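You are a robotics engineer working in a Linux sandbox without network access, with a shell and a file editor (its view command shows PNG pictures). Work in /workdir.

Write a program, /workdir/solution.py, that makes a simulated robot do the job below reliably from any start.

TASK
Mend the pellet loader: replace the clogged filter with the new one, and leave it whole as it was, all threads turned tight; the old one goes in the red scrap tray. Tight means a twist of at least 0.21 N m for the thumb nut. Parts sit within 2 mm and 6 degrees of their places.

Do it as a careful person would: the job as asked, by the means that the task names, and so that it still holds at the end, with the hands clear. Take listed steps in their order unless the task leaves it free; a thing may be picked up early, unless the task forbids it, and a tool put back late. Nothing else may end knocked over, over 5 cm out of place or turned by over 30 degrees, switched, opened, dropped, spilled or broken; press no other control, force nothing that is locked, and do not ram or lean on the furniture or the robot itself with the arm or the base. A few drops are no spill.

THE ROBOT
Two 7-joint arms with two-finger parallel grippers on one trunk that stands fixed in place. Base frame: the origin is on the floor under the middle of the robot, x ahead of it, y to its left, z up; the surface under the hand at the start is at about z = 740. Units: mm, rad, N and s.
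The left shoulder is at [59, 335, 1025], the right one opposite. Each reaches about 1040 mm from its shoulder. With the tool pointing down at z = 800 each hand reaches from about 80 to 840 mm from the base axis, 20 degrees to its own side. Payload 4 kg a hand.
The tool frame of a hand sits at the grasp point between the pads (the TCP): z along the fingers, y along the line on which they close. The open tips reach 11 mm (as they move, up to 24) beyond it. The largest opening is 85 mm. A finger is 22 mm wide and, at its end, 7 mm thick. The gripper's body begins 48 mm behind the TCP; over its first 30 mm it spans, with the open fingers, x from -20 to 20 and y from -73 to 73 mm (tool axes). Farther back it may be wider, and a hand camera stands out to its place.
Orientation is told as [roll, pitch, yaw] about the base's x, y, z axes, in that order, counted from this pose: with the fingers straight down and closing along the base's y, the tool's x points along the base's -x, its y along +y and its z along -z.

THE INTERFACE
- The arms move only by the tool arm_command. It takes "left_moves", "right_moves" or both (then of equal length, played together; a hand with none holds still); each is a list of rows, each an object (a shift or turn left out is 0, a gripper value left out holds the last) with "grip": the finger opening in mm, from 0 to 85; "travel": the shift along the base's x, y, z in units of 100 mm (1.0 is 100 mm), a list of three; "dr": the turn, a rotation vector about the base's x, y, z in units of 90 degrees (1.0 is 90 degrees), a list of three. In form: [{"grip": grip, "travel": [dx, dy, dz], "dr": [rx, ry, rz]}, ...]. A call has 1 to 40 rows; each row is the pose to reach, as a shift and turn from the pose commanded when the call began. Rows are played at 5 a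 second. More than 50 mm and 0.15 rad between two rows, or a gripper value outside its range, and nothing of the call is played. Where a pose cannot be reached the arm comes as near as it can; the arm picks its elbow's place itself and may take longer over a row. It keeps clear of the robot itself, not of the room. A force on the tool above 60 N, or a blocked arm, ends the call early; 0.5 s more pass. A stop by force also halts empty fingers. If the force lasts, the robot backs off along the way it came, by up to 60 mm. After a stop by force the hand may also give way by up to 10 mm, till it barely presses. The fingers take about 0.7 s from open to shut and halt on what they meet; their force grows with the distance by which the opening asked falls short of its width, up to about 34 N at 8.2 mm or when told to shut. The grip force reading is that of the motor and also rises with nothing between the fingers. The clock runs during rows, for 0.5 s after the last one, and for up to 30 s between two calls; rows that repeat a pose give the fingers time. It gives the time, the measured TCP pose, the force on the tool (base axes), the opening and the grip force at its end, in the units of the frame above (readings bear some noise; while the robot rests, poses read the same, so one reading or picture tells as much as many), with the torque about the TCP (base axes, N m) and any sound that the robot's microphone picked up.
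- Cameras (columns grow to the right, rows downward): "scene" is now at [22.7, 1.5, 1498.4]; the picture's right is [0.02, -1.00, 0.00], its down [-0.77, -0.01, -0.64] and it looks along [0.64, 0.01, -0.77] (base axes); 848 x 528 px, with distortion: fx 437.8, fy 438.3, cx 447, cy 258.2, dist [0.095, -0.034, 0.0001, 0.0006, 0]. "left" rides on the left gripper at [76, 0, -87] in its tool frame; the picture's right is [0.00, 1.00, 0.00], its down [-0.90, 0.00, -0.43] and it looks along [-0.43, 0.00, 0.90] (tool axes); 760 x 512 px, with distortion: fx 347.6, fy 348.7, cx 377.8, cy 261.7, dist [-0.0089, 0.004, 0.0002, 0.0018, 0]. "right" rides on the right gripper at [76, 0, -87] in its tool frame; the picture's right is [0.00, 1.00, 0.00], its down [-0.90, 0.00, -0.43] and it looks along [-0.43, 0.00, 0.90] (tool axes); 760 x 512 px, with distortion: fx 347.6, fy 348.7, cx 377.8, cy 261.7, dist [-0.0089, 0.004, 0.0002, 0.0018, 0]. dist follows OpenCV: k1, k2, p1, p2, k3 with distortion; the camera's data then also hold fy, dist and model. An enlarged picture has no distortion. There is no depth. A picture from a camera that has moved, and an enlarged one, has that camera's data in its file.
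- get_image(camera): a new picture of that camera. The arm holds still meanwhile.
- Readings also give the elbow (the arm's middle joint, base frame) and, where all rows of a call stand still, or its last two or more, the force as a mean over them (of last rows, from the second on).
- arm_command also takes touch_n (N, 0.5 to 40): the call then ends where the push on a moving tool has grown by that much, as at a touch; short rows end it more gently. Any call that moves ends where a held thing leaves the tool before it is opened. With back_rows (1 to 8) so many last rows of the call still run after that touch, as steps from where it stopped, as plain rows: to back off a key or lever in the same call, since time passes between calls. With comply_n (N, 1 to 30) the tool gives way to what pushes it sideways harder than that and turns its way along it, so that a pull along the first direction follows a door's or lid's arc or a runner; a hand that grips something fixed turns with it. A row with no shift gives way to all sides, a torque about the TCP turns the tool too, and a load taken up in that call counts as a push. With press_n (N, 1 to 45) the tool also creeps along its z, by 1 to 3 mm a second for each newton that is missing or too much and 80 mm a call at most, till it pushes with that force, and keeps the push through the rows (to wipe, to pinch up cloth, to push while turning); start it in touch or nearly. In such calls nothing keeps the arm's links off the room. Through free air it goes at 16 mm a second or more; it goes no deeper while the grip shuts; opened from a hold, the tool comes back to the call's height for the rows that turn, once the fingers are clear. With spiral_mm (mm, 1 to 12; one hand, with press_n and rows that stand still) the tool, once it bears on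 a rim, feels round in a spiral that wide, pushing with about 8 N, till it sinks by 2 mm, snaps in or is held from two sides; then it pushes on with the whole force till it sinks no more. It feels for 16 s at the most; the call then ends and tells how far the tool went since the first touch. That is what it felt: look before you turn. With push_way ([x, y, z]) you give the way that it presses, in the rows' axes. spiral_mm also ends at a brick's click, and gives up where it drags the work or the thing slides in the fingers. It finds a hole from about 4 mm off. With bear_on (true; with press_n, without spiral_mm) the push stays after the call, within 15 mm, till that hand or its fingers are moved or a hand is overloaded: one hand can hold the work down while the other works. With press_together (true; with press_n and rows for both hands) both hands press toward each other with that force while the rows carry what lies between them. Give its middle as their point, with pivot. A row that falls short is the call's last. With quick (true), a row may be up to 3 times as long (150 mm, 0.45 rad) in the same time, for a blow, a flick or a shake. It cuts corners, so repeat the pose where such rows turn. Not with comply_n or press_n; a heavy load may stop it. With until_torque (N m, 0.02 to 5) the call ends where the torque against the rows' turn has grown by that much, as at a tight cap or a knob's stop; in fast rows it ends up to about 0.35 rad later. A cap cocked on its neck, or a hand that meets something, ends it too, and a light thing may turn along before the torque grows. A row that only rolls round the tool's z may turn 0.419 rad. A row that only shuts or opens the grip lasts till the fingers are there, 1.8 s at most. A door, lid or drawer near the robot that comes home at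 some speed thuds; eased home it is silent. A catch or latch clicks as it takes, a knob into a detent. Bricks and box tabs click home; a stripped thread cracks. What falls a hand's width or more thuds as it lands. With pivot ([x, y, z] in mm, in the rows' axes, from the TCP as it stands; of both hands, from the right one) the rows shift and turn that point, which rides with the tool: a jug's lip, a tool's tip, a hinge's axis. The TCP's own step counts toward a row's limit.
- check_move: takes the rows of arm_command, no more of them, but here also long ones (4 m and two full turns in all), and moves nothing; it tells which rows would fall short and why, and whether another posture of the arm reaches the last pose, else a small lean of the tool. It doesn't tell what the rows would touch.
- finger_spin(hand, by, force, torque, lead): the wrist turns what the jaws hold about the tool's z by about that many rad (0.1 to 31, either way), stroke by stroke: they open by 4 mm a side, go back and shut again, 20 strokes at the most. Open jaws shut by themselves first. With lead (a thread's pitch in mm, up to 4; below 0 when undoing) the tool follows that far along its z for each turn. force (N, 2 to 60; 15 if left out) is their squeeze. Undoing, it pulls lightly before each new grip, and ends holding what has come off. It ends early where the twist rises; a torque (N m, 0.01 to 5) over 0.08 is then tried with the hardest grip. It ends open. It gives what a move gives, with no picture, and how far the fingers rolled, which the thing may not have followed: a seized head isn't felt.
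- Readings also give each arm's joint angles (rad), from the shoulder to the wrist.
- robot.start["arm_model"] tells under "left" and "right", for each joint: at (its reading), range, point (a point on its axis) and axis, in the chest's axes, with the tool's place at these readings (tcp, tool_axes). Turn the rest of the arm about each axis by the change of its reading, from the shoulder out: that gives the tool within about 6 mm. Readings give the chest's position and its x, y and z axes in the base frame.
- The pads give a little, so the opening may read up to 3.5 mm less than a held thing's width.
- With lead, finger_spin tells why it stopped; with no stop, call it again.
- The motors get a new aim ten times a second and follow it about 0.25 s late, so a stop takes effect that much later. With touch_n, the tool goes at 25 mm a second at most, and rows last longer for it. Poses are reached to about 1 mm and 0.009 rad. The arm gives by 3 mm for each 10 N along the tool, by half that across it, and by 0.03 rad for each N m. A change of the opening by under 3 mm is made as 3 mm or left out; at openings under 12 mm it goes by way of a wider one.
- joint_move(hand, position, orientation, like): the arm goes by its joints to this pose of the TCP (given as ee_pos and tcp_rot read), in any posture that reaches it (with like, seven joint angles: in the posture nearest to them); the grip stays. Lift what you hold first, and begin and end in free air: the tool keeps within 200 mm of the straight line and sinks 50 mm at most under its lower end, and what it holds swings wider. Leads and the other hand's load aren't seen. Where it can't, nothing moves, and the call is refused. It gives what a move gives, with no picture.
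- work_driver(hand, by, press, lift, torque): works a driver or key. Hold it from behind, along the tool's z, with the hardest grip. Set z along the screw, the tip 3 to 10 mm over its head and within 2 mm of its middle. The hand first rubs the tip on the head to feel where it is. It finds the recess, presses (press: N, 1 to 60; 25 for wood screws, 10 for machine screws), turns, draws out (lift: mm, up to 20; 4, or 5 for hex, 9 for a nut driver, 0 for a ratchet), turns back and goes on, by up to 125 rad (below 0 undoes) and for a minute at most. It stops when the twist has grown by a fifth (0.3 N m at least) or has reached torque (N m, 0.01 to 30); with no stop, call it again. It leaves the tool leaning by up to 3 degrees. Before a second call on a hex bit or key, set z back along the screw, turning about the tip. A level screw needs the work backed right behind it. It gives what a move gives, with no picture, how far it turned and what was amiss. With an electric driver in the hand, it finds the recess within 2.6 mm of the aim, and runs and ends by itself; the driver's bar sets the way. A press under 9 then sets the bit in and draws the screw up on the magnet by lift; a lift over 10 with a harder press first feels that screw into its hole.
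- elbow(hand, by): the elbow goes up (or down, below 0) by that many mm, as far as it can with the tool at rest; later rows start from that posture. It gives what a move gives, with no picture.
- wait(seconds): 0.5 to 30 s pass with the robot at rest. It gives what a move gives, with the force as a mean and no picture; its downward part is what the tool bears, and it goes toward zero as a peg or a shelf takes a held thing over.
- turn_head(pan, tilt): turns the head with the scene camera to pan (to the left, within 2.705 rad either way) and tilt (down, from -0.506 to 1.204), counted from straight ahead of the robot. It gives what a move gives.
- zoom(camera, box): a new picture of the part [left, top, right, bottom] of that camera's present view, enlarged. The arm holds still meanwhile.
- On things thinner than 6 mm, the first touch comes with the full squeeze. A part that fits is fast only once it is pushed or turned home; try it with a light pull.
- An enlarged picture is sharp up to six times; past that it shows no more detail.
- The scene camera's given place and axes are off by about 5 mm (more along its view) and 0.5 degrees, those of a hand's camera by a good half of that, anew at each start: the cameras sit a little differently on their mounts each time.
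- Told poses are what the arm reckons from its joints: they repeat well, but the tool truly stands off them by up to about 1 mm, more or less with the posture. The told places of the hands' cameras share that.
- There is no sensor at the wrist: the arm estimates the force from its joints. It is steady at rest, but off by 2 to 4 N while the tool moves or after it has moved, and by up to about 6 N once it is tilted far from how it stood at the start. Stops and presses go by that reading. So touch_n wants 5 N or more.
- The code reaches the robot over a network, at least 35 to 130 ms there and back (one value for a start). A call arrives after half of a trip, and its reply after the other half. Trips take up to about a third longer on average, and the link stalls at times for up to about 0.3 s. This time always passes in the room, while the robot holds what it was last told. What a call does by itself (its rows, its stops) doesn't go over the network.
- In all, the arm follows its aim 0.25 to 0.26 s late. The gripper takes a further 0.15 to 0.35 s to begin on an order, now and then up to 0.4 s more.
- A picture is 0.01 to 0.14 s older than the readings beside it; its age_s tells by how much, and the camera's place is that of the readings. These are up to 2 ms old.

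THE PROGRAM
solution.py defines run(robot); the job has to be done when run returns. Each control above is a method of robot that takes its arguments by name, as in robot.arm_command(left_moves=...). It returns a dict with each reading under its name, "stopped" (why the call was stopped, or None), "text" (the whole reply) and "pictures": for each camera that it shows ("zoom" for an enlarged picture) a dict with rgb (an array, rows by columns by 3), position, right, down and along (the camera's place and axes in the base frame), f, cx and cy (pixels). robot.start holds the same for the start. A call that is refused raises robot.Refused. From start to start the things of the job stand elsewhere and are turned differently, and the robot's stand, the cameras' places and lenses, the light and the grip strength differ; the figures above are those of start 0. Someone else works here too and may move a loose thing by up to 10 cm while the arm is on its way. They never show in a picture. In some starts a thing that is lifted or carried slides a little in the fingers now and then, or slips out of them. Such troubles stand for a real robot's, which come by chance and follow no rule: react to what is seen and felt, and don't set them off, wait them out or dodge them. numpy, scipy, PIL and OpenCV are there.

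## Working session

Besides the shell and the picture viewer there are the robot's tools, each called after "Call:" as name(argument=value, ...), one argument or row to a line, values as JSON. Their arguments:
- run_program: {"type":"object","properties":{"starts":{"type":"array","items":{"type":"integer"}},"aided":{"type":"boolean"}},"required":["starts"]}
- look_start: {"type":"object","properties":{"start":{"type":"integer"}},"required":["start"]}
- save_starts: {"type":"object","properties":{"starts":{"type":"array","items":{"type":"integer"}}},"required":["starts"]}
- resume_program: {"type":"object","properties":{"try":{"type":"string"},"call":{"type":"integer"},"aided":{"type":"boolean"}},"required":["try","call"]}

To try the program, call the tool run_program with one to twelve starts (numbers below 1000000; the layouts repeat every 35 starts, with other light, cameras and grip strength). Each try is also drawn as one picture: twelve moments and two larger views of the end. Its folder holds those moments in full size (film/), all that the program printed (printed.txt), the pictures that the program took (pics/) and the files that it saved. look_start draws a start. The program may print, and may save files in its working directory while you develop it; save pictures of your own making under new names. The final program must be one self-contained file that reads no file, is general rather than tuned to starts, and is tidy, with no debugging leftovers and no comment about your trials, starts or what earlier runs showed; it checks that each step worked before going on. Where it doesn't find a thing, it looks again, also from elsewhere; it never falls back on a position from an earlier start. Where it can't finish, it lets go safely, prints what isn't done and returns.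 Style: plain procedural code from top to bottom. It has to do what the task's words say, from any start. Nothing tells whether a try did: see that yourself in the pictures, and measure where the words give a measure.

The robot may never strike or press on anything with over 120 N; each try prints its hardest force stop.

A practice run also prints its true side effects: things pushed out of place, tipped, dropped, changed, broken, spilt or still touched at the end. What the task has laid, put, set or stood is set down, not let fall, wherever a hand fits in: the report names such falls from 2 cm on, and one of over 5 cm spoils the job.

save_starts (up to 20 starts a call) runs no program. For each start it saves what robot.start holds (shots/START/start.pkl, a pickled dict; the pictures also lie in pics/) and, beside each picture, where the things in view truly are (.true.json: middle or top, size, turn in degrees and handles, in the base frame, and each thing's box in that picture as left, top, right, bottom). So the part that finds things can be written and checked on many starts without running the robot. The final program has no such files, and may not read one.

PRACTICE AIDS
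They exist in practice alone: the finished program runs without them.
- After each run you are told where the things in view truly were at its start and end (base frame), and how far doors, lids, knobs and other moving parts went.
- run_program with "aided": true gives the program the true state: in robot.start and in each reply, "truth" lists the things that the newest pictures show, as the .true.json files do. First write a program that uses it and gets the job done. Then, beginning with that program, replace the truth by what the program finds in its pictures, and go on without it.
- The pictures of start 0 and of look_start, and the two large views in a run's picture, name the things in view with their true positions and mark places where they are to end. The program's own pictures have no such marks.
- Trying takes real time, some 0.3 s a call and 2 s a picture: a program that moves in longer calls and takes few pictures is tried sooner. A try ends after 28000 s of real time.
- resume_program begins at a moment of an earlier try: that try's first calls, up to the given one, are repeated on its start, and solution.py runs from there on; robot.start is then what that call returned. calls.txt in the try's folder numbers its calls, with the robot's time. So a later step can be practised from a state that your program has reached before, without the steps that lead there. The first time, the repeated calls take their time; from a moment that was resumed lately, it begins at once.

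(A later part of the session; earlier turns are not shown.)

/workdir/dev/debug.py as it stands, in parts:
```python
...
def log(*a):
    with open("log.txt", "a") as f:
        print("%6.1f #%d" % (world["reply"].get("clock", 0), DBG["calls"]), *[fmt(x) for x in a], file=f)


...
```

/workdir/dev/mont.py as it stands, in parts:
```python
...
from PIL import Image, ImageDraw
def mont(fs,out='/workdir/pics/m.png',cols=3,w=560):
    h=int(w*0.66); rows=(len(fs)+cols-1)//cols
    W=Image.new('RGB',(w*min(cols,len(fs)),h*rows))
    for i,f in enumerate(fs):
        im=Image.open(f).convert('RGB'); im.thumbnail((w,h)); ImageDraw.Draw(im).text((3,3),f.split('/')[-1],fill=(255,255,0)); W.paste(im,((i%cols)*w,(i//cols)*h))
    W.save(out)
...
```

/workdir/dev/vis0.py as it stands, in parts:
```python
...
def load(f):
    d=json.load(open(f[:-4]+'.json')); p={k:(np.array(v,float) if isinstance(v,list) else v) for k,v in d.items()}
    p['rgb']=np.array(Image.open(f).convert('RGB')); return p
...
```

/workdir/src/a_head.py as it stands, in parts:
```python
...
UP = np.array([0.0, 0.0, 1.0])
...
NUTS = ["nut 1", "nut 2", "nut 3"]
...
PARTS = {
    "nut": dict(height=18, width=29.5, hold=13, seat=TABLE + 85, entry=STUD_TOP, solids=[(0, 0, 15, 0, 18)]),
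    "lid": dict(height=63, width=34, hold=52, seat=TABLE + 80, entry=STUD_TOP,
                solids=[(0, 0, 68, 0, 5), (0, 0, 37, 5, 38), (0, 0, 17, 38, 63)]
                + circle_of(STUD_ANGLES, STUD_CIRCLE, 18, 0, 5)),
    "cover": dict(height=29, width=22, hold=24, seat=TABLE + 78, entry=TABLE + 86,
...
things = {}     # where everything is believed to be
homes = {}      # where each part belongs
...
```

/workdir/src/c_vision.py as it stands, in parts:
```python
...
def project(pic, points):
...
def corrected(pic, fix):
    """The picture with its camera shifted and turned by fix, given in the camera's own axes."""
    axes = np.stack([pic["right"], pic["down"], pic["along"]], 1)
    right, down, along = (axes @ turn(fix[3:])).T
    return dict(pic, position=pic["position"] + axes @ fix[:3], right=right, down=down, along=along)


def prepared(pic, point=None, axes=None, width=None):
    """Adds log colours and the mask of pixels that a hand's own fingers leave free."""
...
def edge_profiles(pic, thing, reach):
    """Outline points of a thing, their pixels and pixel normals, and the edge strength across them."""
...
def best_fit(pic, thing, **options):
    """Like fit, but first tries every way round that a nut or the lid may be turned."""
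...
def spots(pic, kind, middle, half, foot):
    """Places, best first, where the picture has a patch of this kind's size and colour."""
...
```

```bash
    swing(state[3])
    return False


def twist(name):
    """The torque on the left hand about the nut's axis."""
    lever = (reading("left", "ee_pos") - homes[name]["at"]) / 1000
    return (reading("left", "ft_torque") + np.cross(lever, reading("left", "contact_force")))[2]


def tighten(name):
    """Turns a seated nut in small steps till it resists well beyond tight; tells whether it did."""
    _, _, low, high = nut_stance(name)
    start = (low + high) / 2 + 0.75
    set_grip("left", 39)
    move("left", pinch_state(homes[name], world["left"]["state"][3], world["left"]["state"][4]))
    swing(start + 0.1)
    swing(start)
    idle, twists = twist(name), []
    set_grip("left", 0)
    for step in range(1, 27):
        play("left", [pinch_state(homes[name], start - 0.06 * step, world["left"]["state"][4])])
        twists.append(twist(name) - idle)
        if step > 2 and min(twists[-1], twists[-2] + 0.12) > TIGHT + 0.16:
            break
    set_grip("left", 39)
    log("tighten", name, idle, np.array(twists), twist(name))  #D
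    return np.sort(twists)[-2] > TIGHT + 0.07


# ---------------------------------------------------------------- the job

def remove(name):
    """Takes a part off the loader and parks it."""
    if on_table(name):
        return
    if name in NUTS:
        unscrew(name)
    else:
        fetch("left", name, None)
        if name == "lid" and apart(things[name]["at"], homes[name]["at"]) < 2:
            log("lid home", things[name]["at"] - homes[name]["at"], yaw_of(things[name]["rot"]), yaw_of(homes[name]["rot"]))  #D
    park("left")
    if not on_table(name):
        raise Setback(f"the {name} is still on the loader")


def see_tray(pic):
    """Brings the tray's place up to date from a picture; tells whether it shows the tray."""
    guesses = [things["tray"], spot_tray(pic, things["tray"]["at"], 260)]
    found = [fit(pic, guess, spread=(30, 30, 3, 0, 0, 0.3), reaches=(24, 12, 6, 3, 2)) for guess in guesses if guess]
    seen = max(found, key=lambda t: t["match"])
    log("tray", seen["at"], yaw_of(seen["rot"]), seen["match"])  #D
    if seen["match"] > 0.45:
        things["tray"] = thing_at("tray", [*seen["at"][:2], TABLE], yaw_of(seen["rot"]))
    return seen["match"] > 0.45


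def in_tray(name):
    tray = things["tray"]
    return on_table(name) and (np.abs((things[name]["at"] - tray["at"]) @ tray["rot"])[:2] < [55, 40]).all()


def scrap(name):
    """Sets the clogged filter down in the scrap tray."""
    if in_tray(name):
        return
    fetch("right", name, thing_at(name, things["tray"]["at"] + 4 * UP))
    for _ in range(5):
        foot = things["tray"]["at"] + 4 * UP
        heading = outward("right", foot)
        travel("right", carrying_state("right", foot + 42 * UP, heading))
        if not see_tray(look("right")):
            travel("right", carrying_state("right", foot - 150 * toward(heading) + 90 * UP, heading))
            see_tray(look("scene"))
        elif apart(things["tray"]["at"], foot) < 8:
            set_down("right", foot, heading)
            break
    if world["right"]["held"] or not in_tray(name):
        raise Setback(f"the {name} is not in the tray")


def install(name):
    """Puts the new filter, the cover or the lid into its place."""
    fetch("left", name, homes[name], TILTS[:5])
    pose, state = held_pose("left"), world["left"]["state"]
    wanted = state[3] + wrap(yaw_of(homes[name]["rot"] @ pose["rot"].T)) if name != "new filter" else outward("left", homes[name]["at"])
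    lower_into_place(name, wanted)
    let_go("left")
    things[name] = dict(homes[name])
    seen = fit(look("left"), things[name], spread=(3, 3, 5, 0.03, 0.03, 0.1))
    log("installed", name, seen["at"] - homes[name]["at"], seen["rot"][:2, 2], seen["match"])  #D
    if seen["match"] < 0.4 or np.linalg.norm(seen["at"] - homes[name]["at"]) > 5:
        things[name]["lost"] = True
        raise Setback(f"the {name} does not sit right")


def fasten(name):
    """Puts a nut on its stud, runs it down and turns it tight."""
    heading, tilt, low, high = nut_stance(name)
    if things[name].get("risen") is None:
        fetch("left", name, None, (tilt,))
        lower_into_place(name, max(heading, low + 1), lambda state: start_thread(name, state))
        move("left", raised(world["left"]["state"], measured("left")[2] - world["left"]["state"][2]))
        put_away("left")
        things[name] = dict(homes[name], risen=THREAD - 0.3)
        for _ in range(1 if high - low > 3 else 2):
            regrip(name, things[name]["risen"], min(high, low + 3.2))
            swing(low, -2)
    else:
        travel("left", raised(pinch_state(homes[name], heading, tilt), HOVER), 39)
    for rounds in (20, 8, 8, 8):
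        roll(name, 1, -rounds)
        risen = nut_rise(name, 0)
        things[name]["risen"] = 0
        if (risen is None or risen < 1.5) and tighten(name):
            move("left", raised(world["left"]["state"], HOVER))
            return
    raise Setback(f"the {name} does not get tight")


def empty_hands():
    """Sets down what a hand still holds, or opens it, and draws it up."""
    for hand in SHOULDER:
        arm = world[hand]
        if arm["held"]:
            park(hand)
        elif arm["state"][2] < TABLE + 180:
            set_grip(hand, max(reading(hand, "grip_width"), 39))
            move(hand, raised(arm["state"], HOVER))


def persist(step, *args):
    """Does a step, trying again after each setback."""
    for attempt in range(6):
        try:
            checkpoint(step, args, attempt)  #D
            if attempt:
                empty_hands()
            return step(*args)
        except Setback as setback:
            print(f"{' '.join([step.__name__, *args])}: {setback}")
    raise Setback("giving up")


def run(robot):
    things.clear()
    homes.clear()
    world.update(robot=robot, reply=robot.start)
    for hand in SHOULDER:
        world[hand] = dict(held=None, fix=np.zeros(6))
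    steps = [(unfold, "left"), (unfold, "right"), (find_spares,), (find_loader,), (calibrate,)]
    steps += [(remove, name) for name in NUTS + ["lid", "cover"]] + [(scrap, "old filter")]
    steps += [(install, name) for name in ("new filter", "cover", "lid")] + [(fasten, name) for name in NUTS]
    steps = begin(robot, steps)  #D
    try:
        while steps:
            persist(*steps[0])
            steps.pop(0)
        print("The new filter is in, the loader is closed and tight, and the clogged filter is in the tray.")
    except (Setback, robot.Refused) as trouble:
        print(f"Not done ({trouble}):", ", ".join(" ".join([step.__name__, *args]) for step, *args in steps))
    try:
        persist(empty_hands)
        for hand in SHOULDER:
            persist(use, hand)
    except (Setback, robot.Refused) as trouble:
        print("The hands could not be drawn clear:", trouble)
    finish()  #D
EOF
cat > dev/debug.py <<'EOF'


# ---------------------------------------------------------------- debugging only
import pickle, base64, copy
np.set_printoptions(precision=2, suppress=True, linewidth=220)
DBG = dict(calls=0, shots=[], resume=None, only=None, stop=None)
#CONFIG


class Counter:
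    def __init__(self, robot):
        self.robot = robot

    def __getattr__(self, name):
        f = getattr(self.robot, name)
        if name in ("start", "Refused"):
            return f
        def call(**kw):
            r = f(**kw)
            DBG["calls"] += 1
            DBG["last"] = r
            return r
        return call


def fmt(x):
    if isinstance(x, (float, np.floating)):
        return "%.3f" % x
    return str(x)


def log(*a):
    with open("log.txt", "a") as f:
        print("%6.1f #%d" % (world["reply"].get("clock", 0), DBG["calls"]), *[fmt(x) for x in a], file=f)


def remark(hand):
    r = world["reply"]
    extra = [l for l in r["text"].split("\n") if l and not l.startswith(("left", "right", "chest", "head", "clock", "truth"))]
    if extra:
        log("TEXT", extra, measured(hand), reading(hand, "contact_force"), reading(hand, "grip_width"))


def keep(camera, pic):
    truth = DBG["last"].get("truth")
    shot = dict(n=DBG["calls"], camera=camera, pic={k: v for k, v in pic.items() if k != "rgb"}, truth=truth, things=copy.deepcopy(things), homes=copy.deepcopy(homes), clock=world["reply"].get("clock"))
    shot["sum"] = int(pic["rgb"].astype(np.int64).sum())
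    if camera != "scene":
        shot.update(pose=tool_pose(camera), width=reading(camera, "grip_width"), fix=world[camera]["fix"], held=copy.deepcopy(world[camera]["held"]))
    with open("shots.pkl", "ab") as f:
        pickle.dump(shot, f)
    if truth and camera != "scene":
        p = tool_pose(camera)[0]
        near = [t for t in truth if "centre" in t and apart(t["centre"], p) < 25]
        log("  truth", [(t["name"], t["centre"], t["foot_top_z"][0], t["yaw"], t["tilt"]) for t in near], "hand", measured(camera))


def checkpoint(step, args, attempt):
    log("STEP", step.__name__, args, attempt)
    if all("state" in world[h] for h in SHOULDER):
        state = dict(calls=DBG["calls"], step=(step.__name__, *args), things=things, homes=homes, hands={h: world[h] for h in SHOULDER})
        with open("checkpoints.pkl", "ab") as f:
            pickle.dump(state, f)


def begin(robot, steps):
    world["robot"] = Counter(robot)
    names = [(s[0].__name__, *s[1:]) for s in steps]
    if DBG["stop"]:
        steps = steps[:names.index(DBG["stop"])]
    if DBG["resume"]:
        state = pickle.loads(base64.b64decode(DBG["resume"]))
        things.update(state["things"]); homes.update(state["homes"]); world.update(state["hands"]); DBG["calls"] = state["calls"]
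        world["reply"] = world["robot"].wait(seconds=0.5)
        steps = steps[names.index(state["step"]):]
    return steps


def finish():
    look("scene")
    log("END")
EOF
cat > dev/build.py <<'EOF'
"""build.py [final] | [resume=TRY:STEP[:ATTEMPT]] [stop=STEP] [extra=file]"""
import sys,pickle,base64,glob
src=''.join(open(f).read() for f in sorted(glob.glob('/workdir/src/*.py')))
opt=dict(a.split('=') for a in sys.argv[1:] if '=' in a)
def loadall(f):
    out=[]
    with open(f,'rb') as h:
        while True:
            try: out.append(pickle.load(h))
            except EOFError: return out
if 'final' in sys.argv:
    src=''.join(l for l in src.splitlines(True) if not l.rstrip().endswith('#D'))
else:
    cfg=''
    if 'stop' in opt: cfg+='DBG["stop"]=%r\n'%(tuple(opt['stop'].split(',')),)
    if 'resume' in opt:
        t,step,*k=opt['resume'].split(':')
        st=[s for s in loadall(f'/workdir/runs/{t}/checkpoints.pkl') if s['step']==tuple(step.split(','))][int(k[0]) if k else 0]
        cfg+='DBG["resume"]=%r\n'%base64.b64encode(pickle.dumps(st)).decode(); print('resume',t,'call',st['calls'])
    src+=open('/workdir/dev/debug.py').read().replace('#CONFIG',cfg)
    if 'extra' in opt: src+=open(opt['extra']).read()
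open('/workdir/solution.py','w').write(src); compile(src,'solution.py','exec'); print(len(src.splitlines()),'lines')
EOF
python3 dev/build.py; python3 -c "
import pickle; d=pickle.load(open('shots/0/start.pkl','rb')); print(d.keys()); print({k:(type(v),getattr(v,'shape',None)) for k,v in d['pictures']['left'].items()})"
```

```text
1242 lines
dict_keys(['stopped', 'text', 'clock', 'left_ee_pos', 'left_tcp_rot', 'left_contact_force', 'left_ft_torque', 'left_grip_width', 'left_finger_force', 'left_joint angles', 'left_elbow', 'right_ee_pos', 'right_tcp_rot', 'right_contact_force', 'right_ft_torque', 'right_grip_width', 'right_finger_force', 'right_joint angles', 'right_elbow', 'chest position', 'chest axes', 'head pan, tilt', 'pictures', 'arm_model'])
{'position': (<class 'numpy.ndarray'>, (3,)), 'right': (<class 'numpy.ndarray'>, (3,)), 'down': (<class 'numpy.ndarray'>, (3,)), 'along': (<class 'numpy.ndarray'>, (3,)), 'f': (<class 'float'>, None), 'cx': (<class 'float'>, None), 'cy': (<class 'float'>, None), 'fy': (<class 'float'>, None), 'dist': (<class 'numpy.ndarray'>, (5,)), 'model': (<class 'str'>, None), 'age_s': (<class 'float'>, None), 'rgb': (<class 'numpy.ndarray'>, (512, 760, 3))}
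```

```bash
cd /workdir
python3 dev/build.py "stop=remove,nut 3"
```

```text
1243 lines
```

Call:
run_program(
  starts=[0,22,28,7],
  aided=true,
)

```text
start 0: the program ran to its end; ended at 137 s after 71 calls; force stops 0; side effects: none; picture: runs/016_start0/film.png
truly, at the start (base frame, mm): new filter middle [484.0, 52.0, 776.0], turned 12.0 degrees; housing lid middle [673.0, 150.0, 851.0], turned -90.0 degrees; thumb nut middle [740.0, 150.0, 834.0], turned -90.0 degrees; thumb nut middle [620.0, 219.0, 834.0], turned -90.0 degrees; thumb nut middle [620.0, 81.0, 834.0], turned -90.0 degrees; red scrap tray top [700.0, -180.0, 744.0], turned -90.0 degrees
truly, at the end (base frame, mm): new filter middle [484.0, 52.0, 776.0], turned 12.0 degrees; housing lid middle [673.0, 150.0, 851.0], turned -90.0 degrees; thumb nut middle [740.0, 150.0, 834.0], turned -90.0 degrees; thumb nut middle [620.0, 219.0, 834.0], turned -90.0 degrees; thumb nut middle [620.0, 81.0, 834.0], turned -90.0 degrees; red scrap tray top [700.0, -180.0, 744.0], turned -90.0 degrees
calibrate: the nuts are not clearly seen
calibrate: the nuts are not clearly seen
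calibrate: the nuts are not clearly seen
calibrate: the nuts are not clearly seen
calibrate: the nuts are not clearly seen
calibrate: the nuts are not clearly seen
Not done (giving up): calibrate, remove nut 1, remove nut 2

start 22: the program ran to its end; ended at 137 s after 71 calls; force stops 0; side effects: none; picture: runs/016_start22/film.png
truly, at the start (base frame, mm): new filter middle [817.0, 80.0, 776.0], turned -29.0 degrees; housing lid middle [673.0, 150.0, 851.0], turned -90.0 degrees; thumb nut middle [740.0, 150.0, 834.0], turned -90.0 degrees; thumb nut middle [620.0, 219.0, 834.0], turned -90.0 degrees; thumb nut middle [620.0, 81.0, 834.0], turned -90.0 degrees; red scrap tray top [552.0, -113.0, 744.0], turned -20.0 degrees; scrap tray middle [552.0, -113.0, 757.0], turned -20.0 degrees
truly, at the end (base frame, mm): new filter middle [817.0, 80.0, 776.0], turned -29.0 degrees; housing lid middle [673.0, 150.0, 851.0], turned -90.0 degrees; thumb nut middle [740.0, 150.0, 834.0], turned -90.0 degrees; thumb nut middle [620.0, 219.0, 834.0], turned -90.0 degrees; thumb nut middle [620.0, 81.0, 834.0], turned -90.0 degrees; red scrap tray top [552.0, -113.0, 744.0], turned -20.0 degrees
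calibrate: the nuts are not clearly seen
calibrate: the nuts are not clearly seen
calibrate: the nuts are not clearly seen
calibrate: the nuts are not clearly seen
calibrate: the nuts are not clearly seen
calibrate: the nuts are not clearly seen
Not done (giving up): calibrate, remove nut 1, remove nut 2

start 28: the program ran to its end; ended at 139 s after 71 calls; force stops 0; side effects: none; picture: runs/016_start28/film.png
truly, at the start (base frame, mm): new filter middle [565.0, 51.0, 776.0], turned 130.0 degrees; housing lid middle [723.0, 100.0, 851.0], turned -90.0 degrees; thumb nut middle [790.0, 100.0, 834.0], turned -90.0 degrees; thumb nut middle [670.0, 169.0, 834.0], turned -90.0 degrees; thumb nut middle [670.0, 31.0, 834.0], turned -90.0 degrees; red scrap tray top [750.0, -230.0, 744.0], turned -90.0 degrees
truly, at the end (base frame, mm): new filter middle [565.0, 51.0, 776.0], turned 130.0 degrees; housing lid middle [723.0, 100.0, 851.0], turned -90.0 degrees; thumb nut middle [790.0, 100.0, 834.0], turned -90.0 degrees; thumb nut middle [670.0, 169.0, 834.0], turned -90.0 degrees; thumb nut middle [670.0, 31.0, 834.0], turned -90.0 degrees; red scrap tray top [750.0, -230.0, 744.0], turned -90.0 degrees
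calibrate: the nuts are not clearly seen
calibrate: the nuts are not clearly seen
calibrate: the nuts are not clearly seen
calibrate: the nuts are not clearly seen
calibrate: the nuts are not clearly seen
calibrate: the nuts are not clearly seen
Not done (giving up): calibrate, remove nut 1, remove nut 2

start 7: the program ran to its end; ended at 137 s after 71 calls; force stops 0; side effects: none; picture: runs/016_start7/film.png
truly, at the start (base frame, mm): new filter middle [576.0, -176.0, 776.0], turned -130.0 degrees; housing lid middle [673.0, 0.0, 851.0], turned -90.0 degrees; thumb nut middle [740.0, 0.0, 834.0], turned -90.0 degrees; thumb nut middle [620.0, 70.0, 834.0], turned -90.0 degrees; thumb nut middle [620.0, -69.0, 834.0], turned -90.0 degrees; red scrap tray top [700.0, -330.0, 744.0], turned -90.0 degrees
truly, at the end (base frame, mm): new filter middle [576.0, -176.0, 776.0], turned -130.0 degrees; housing lid middle [673.0, 0.0, 851.0], turned -90.0 degrees; thumb nut middle [740.0, 0.0, 834.0], turned -90.0 degrees; thumb nut middle [620.0, 70.0, 834.0], turned -90.0 degrees; thumb nut middle [620.0, -69.0, 834.0], turned -90.0 degrees; red scrap tray top [700.0, -330.0, 744.0], turned -90.0 degrees; scrap tray middle [700.0, -330.0, 757.0], turned -90.0 degrees
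calibrate: the nuts are not clearly seen
calibrate: the nuts are not clearly seen
calibrate: the nuts are not clearly seen
calibrate: the nuts are not clearly seen
calibrate: the nuts are not clearly seen
calibrate: the nuts are not clearly seen
Not done (giving up): calibrate, remove nut 1, remove nut 2
```

```bash
cd /workdir; ls runs/016_start0 runs/016_start0/pics | head -40; head -30 runs/016_start0/log.txt | cut -c1-220
```

```text
runs/016_start0:
calls.txt
checkpoints.pkl
film
film.png
log.txt
pics
printed.txt
shots.pkl
solution.py

runs/016_start0/pics:
000_left.json
000_left.png
000_right.json
000_right.png
000_scene.json
000_scene.png
006_scene.json
006_scene.png
008_scene.json
008_scene.png
010_left.json
010_left.png
013_left.json
013_left.png
015_left.json
015_left.png
018_left.json
018_left.png
020_left.json
020_left.png
025_left.json
025_left.png
028_left.json
028_left.png
031_left.json
031_left.png
033_left.json
033_left.png
   0.0 #0 STEP unfold ('left',) 0
   8.0 #1 STEP unfold ('right',) 0
  15.0 #2 STEP find_spares () 0
  15.0 #4 new [(array([476.86,  43.38, 740.  ]), np.float64(0.5375722543352601))]
  15.0 #4 STEP find_loader () 0
  15.0 #6 loader [642.5 137.5   0. ] -0.035 0.744
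  20.6 #8   truth [] hand [575.45 159.19 949.29  -0.32   0.4 ]
  20.6 #8 loader [655.  147.5   0. ] -0.035 0.706
  20.6 #8 STEP calibrate () 0
  22.7 #10   truth [('thumb nut', [620.0, 219.0, 834.0], 825.0, -90.0, 0)] hand [617.42 218.18 949.4   -0.2   -0.  ]
  26.9 #12   truth [('thumb nut', [620.0, 219.0, 834.0], 825.0, -90.0, 0)] hand [616.92 218.07 904.3   -2.1   -0.01]
  31.0 #14   truth [('thumb nut', [620.0, 219.0, 834.0], 825.0, -90.0, 0)] hand [616.51 218.48 889.4   -0.2   -0.01]
  35.3 #16   truth [('thumb nut', [620.0, 219.0, 834.0], 825.0, -90.0, 0)] hand [616.98 217.51 904.8    1.7   -0.01]
  35.3 #16   cal nut 2 [623.45 216.92 830.62] 0.219
  35.3 #16   cal nut 3 [619.34  88.14 826.81] 0.208
  35.3 #16   cal nut 1 [726.9  153.38 822.83] 0.198
  35.3 #16   cal nut 2 [620.18 223.09 818.86] 0.698
  35.3 #16   cal nut 3 [616.8   90.08 824.91] 0.378
  35.3 #16   cal nut 2 [624.08 217.65 829.95] 0.281
  35.3 #16   cal nut 3 [619.56  89.57 823.03] 0.146
  35.3 #16   cal nut 2 [622.   215.62 820.15] 0.594
  35.3 #16 STEP calibrate () 1
  42.0 #20   truth [('thumb nut', [620.0, 219.0, 834.0], 825.0, -90.0, 0)] hand [616.72 217.62 949.6   -0.2   -0.01]
  46.1 #22   truth [('thumb nut', [620.0, 219.0, 834.0], 825.0, -90.0, 0)] hand [617.05 218.03 904.5   -2.1   -0.  ]
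  50.2 #24   truth [('thumb nut', [620.0, 219.0, 834.0], 825.0, -90.0, 0)] hand [616.52 217.62 890.    -0.2   -0.01]
  54.4 #26   truth [('thumb nut', [620.0, 219.0, 834.0], 825.0, -90.0, 0)] hand [617.21 217.92 904.9    1.7   -0.01]
  54.4 #26   cal nut 2 [623.55 216.94 830.71] 0.302
  54.4 #26   cal nut 3 [618.96  83.62 820.68] 0.188
  54.4 #26   cal nut 1 [728.09 152.13 822.  ] 0.156
  54.4 #26   cal nut 2 [620.52 223.26 818.91] 0.656
```

```bash
cd /workdir && cat > dev/off.py <<'EOF'
import glob,pickle,sys,time,copy
from PIL import Image
exec(''.join(open(f).read() for f in sorted(glob.glob('/workdir/src/*.py'))))
np.set_printoptions(precision=2,suppress=True,linewidth=200)
VERB=[False]
def log(*a):
    if VERB[0]: print(*a)
def loadall(f):
    out=[]
    with open(f,'rb') as h:
        while True:
            try: out.append(pickle.load(h))
            except EOFError: return out
def shots(run):
    S=loadall(f'/workdir/runs/{run}/shots.pkl'); F=[f for f in glob.glob(f'/workdir/runs/{run}/pics/*.png')]
    F=sorted(F,key=lambda f:int(f.split('/')[-1].split('_')[0]))[-len(S):]
    for s,f in zip(S,F): s['file']=f; s['run']=run
    return S
def raw(s):
    rgb=np.array(Image.open(s['file']).convert('RGB')); assert int(rgb.astype(np.int64).sum())==s['sum'],s['file']
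    return dict(s['pic'],rgb=rgb)
def pic_of(s,fix=None):
    things.clear(); things.update(copy.deepcopy(s['things'])); homes.clear(); homes.update(s['homes'])
    if s['camera']=='scene': return prepared(raw(s))
    return prepared(corrected(raw(s),s['fix'] if fix is None else fix),*s['pose'],s['width'])
def draw(pic,ts,half=None,label=''):
    im=(255*(pic['rgb']/255.)**.6).astype('u1'); im=cv2.resize(im,None,fx=2,fy=2,interpolation=cv2.INTER_CUBIC)
    cs,_=cv2.findContours(cv2.resize((pic['free']<.5).astype('u1'),None,fx=2,fy=2),cv2.RETR_LIST,cv2.CHAIN_APPROX_SIMPLE); cv2.drawContours(im,cs,-1,(255,255,0),1)
    for t in ts:
        for u in edge_profiles(pic,t,1)[1]: cv2.circle(im,tuple(np.round(u*2+.5).astype(int)),1,(255,0,0) if t['kind']!='cover' else (0,0,255),-1)
    if half:
        u=(project(pic,ts[0]['at']+UP*PARTS[ts[0]['kind']]['height']/2)*2).astype(int); x=np.clip(u[0]-half,0,im.shape[1]-2*half); y=np.clip(u[1]-half,0,im.shape[0]-2*half); im=im[y:y+2*half,x:x+2*half]
    im=np.ascontiguousarray(im); cv2.putText(im,label,(3,int(im.shape[1]/22)),0,im.shape[1]/600,(255,0,255),1+im.shape[1]//700)
    return im
def sheet(ims,cols,size=500):
    ims=[cv2.resize(i,(size,int(size*i.shape[0]/i.shape[1])),interpolation=cv2.INTER_AREA) for i in ims]; h=max(i.shape[0] for i in ims)
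    W=np.zeros((h*((len(ims)+cols-1)//cols),size*cols,3),'u1')
    for k,i in enumerate(ims): W[k//cols*h:k//cols*h+i.shape[0],k%cols*size:(k%cols+1)*size]=i
    Image.fromarray(W).save('/workdir/pics/m.png')
EOF
cat > dev/t3.py <<'EOF'
exec(open('/workdir/dev/off.py').read())
ims=[]
for run in ['016_start0','016_start28']:
  for s in shots(run)[3:7]:
    pic=pic_of(s); F=[]
    for n in NUTS:
        for sp in spots(pic,'nut',homes[n]['at'],14,825)[:1]:
            F.append(best_fit(pic,sp,spread=(9,9,8,0,0,1))); print(n,sp['at'],sp['contrast'],F[-1]['at'],F[-1]['match'])
    ims.append(draw(pic,F))
sheet(ims,2,760)
EOF
python3 dev/t3.py
```

```text
nut 2 [622.94 216.14 825.  ] 0.6874461 [623.45 216.92 830.62] 0.21875
nut 3 [621.11  88.16 825.  ] 0.9510436 [619.34  88.14 826.81] 0.20833333333333334
nut 1 [725.45 153.21 825.  ] 0.99840474 [726.9  153.38 822.83] 0.19791666666666666
nut 2 [616.94 217.64 825.  ] 0.8846538 [620.18 223.09 818.86] 0.6979166666666666
nut 3 [616.61  91.16 825.  ] 0.8627176 [616.8   90.08 824.91] 0.37777777777777777
nut 2 [622.94 217.64 825.  ] 1.1193924 [624.08 217.65 829.95] 0.28125
nut 3 [621.11  89.66 825.  ] 1.135395 [619.56  89.57 823.03] 0.14583333333333334
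nut 2 [619.94 220.64 825.  ] 0.53026676 [622.   215.62 820.15] 0.59375
nut 2 [677.   169.78 825.  ] 0.66784 [674.19 170.38 826.93] 0.75
nut 3 [677.    35.72 825.  ] 0.9191098 [676.7   36.03 826.85] 0.17708333333333334
nut 1 [780.5 100.5 825. ] 0.94578266 [778.39 100.89 828.79] 0.2604166666666667
nut 2 [668.   165.28 825.  ] 0.7929921 [669.57 166.33 829.01] 0.3229166666666667
nut 3 [671.    38.72 825.  ] 0.7892785 [670.7   38.46 827.33] 0.2222222222222222
nut 2 [677.   171.28 825.  ] 1.0135775 [673.55 170.54 825.93] 0.8125
nut 3 [677.    38.72 825.  ] 1.0507467 [676.31  37.56 823.44] 0.17708333333333334
nut 1 [785. 114. 825.] 1.0691748 [783.91 115.1  825.03] 0.23404255319148937
nut 2 [669.5  175.78 825.  ] 0.537251 [669.85 173.39 826.47] 0.3020833333333333
nut 3 [669.5   46.22 825.  ] 1.1224437 [670.    52.84 830.95] 0.3020833333333333
```

View /workdir/pics/m.png

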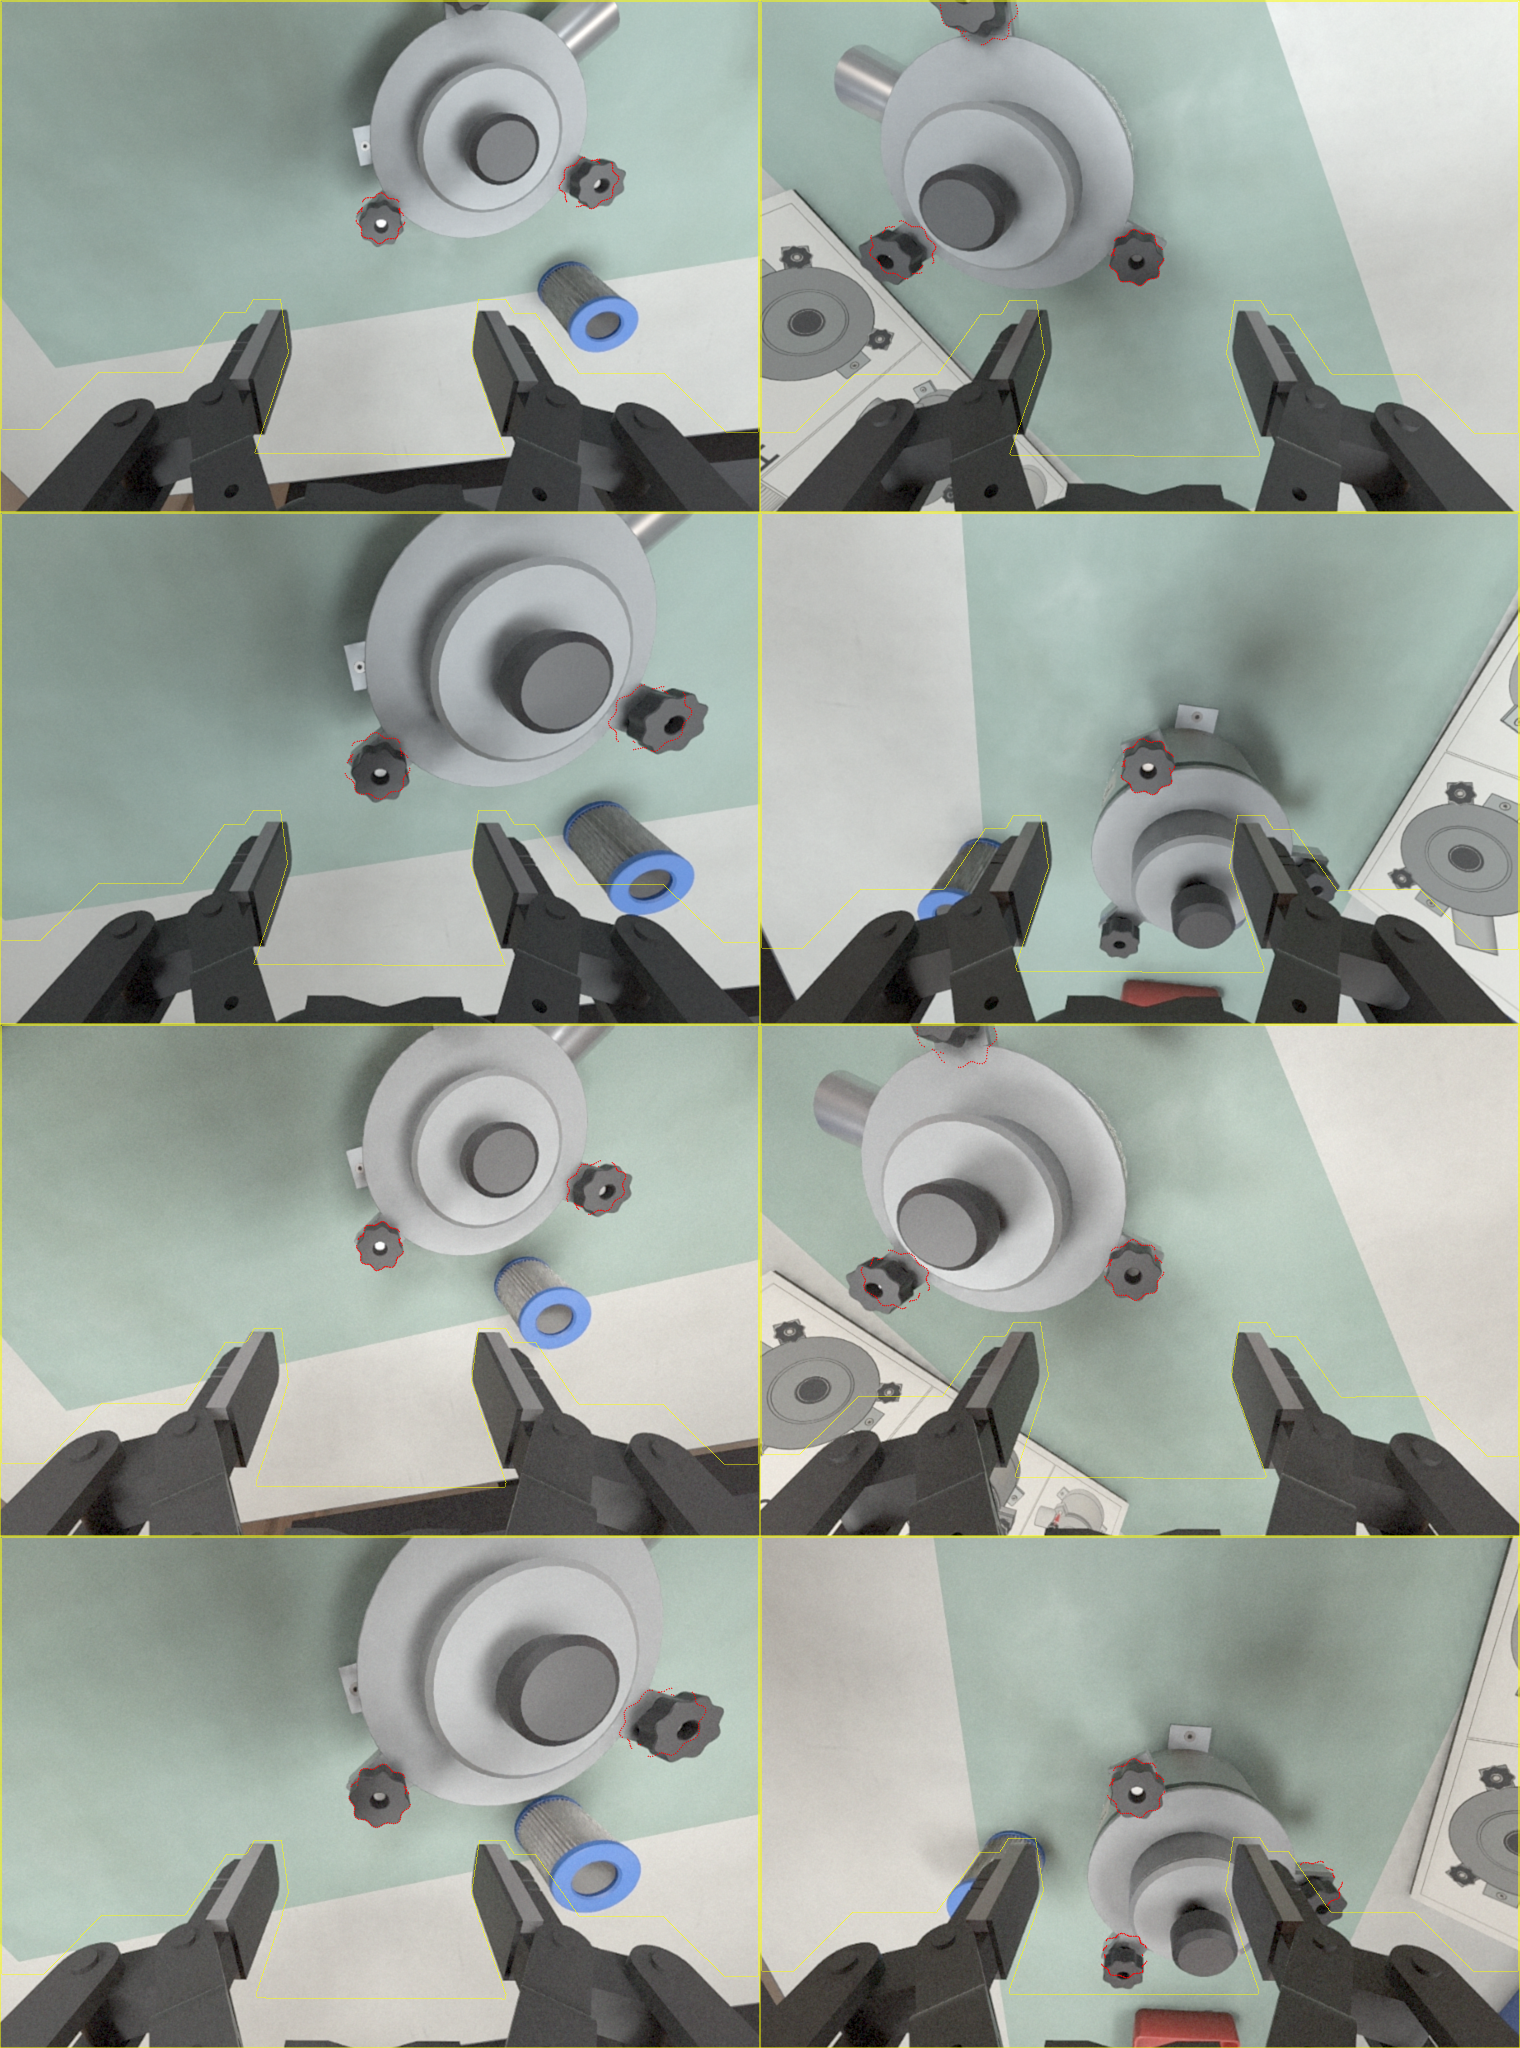

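```bash
cd /workdir && cat > dev/t3.py <<'EOF'
exec(open('/workdir/dev/off.py').read())
ims=[]
for run in ['016_start0','016_start28','016_start22','016_start7']:
  S=shots(run)
  for k in (4,5):
    pic=pic_of(S[k]); 
    for at,h in ((homes['nut 2']['at']+12*UP,45),(homes['lid']['at']+45*UP,110)):
        u=project(pic,at).astype(int); im=np.pad(pic['rgb'],((200,200),(200,200),(0,0)))[u[1]+200-h:u[1]+200+h,u[0]+200-h:u[0]+200+h]
        ims.append(cv2.resize((255*(im/255.)**.7).astype('u1'),(400,400),interpolation=cv2.INTER_CUBIC))
sheet(ims,4,400)
EOF
python3 dev/t3.py
```

```text
(no output)
```

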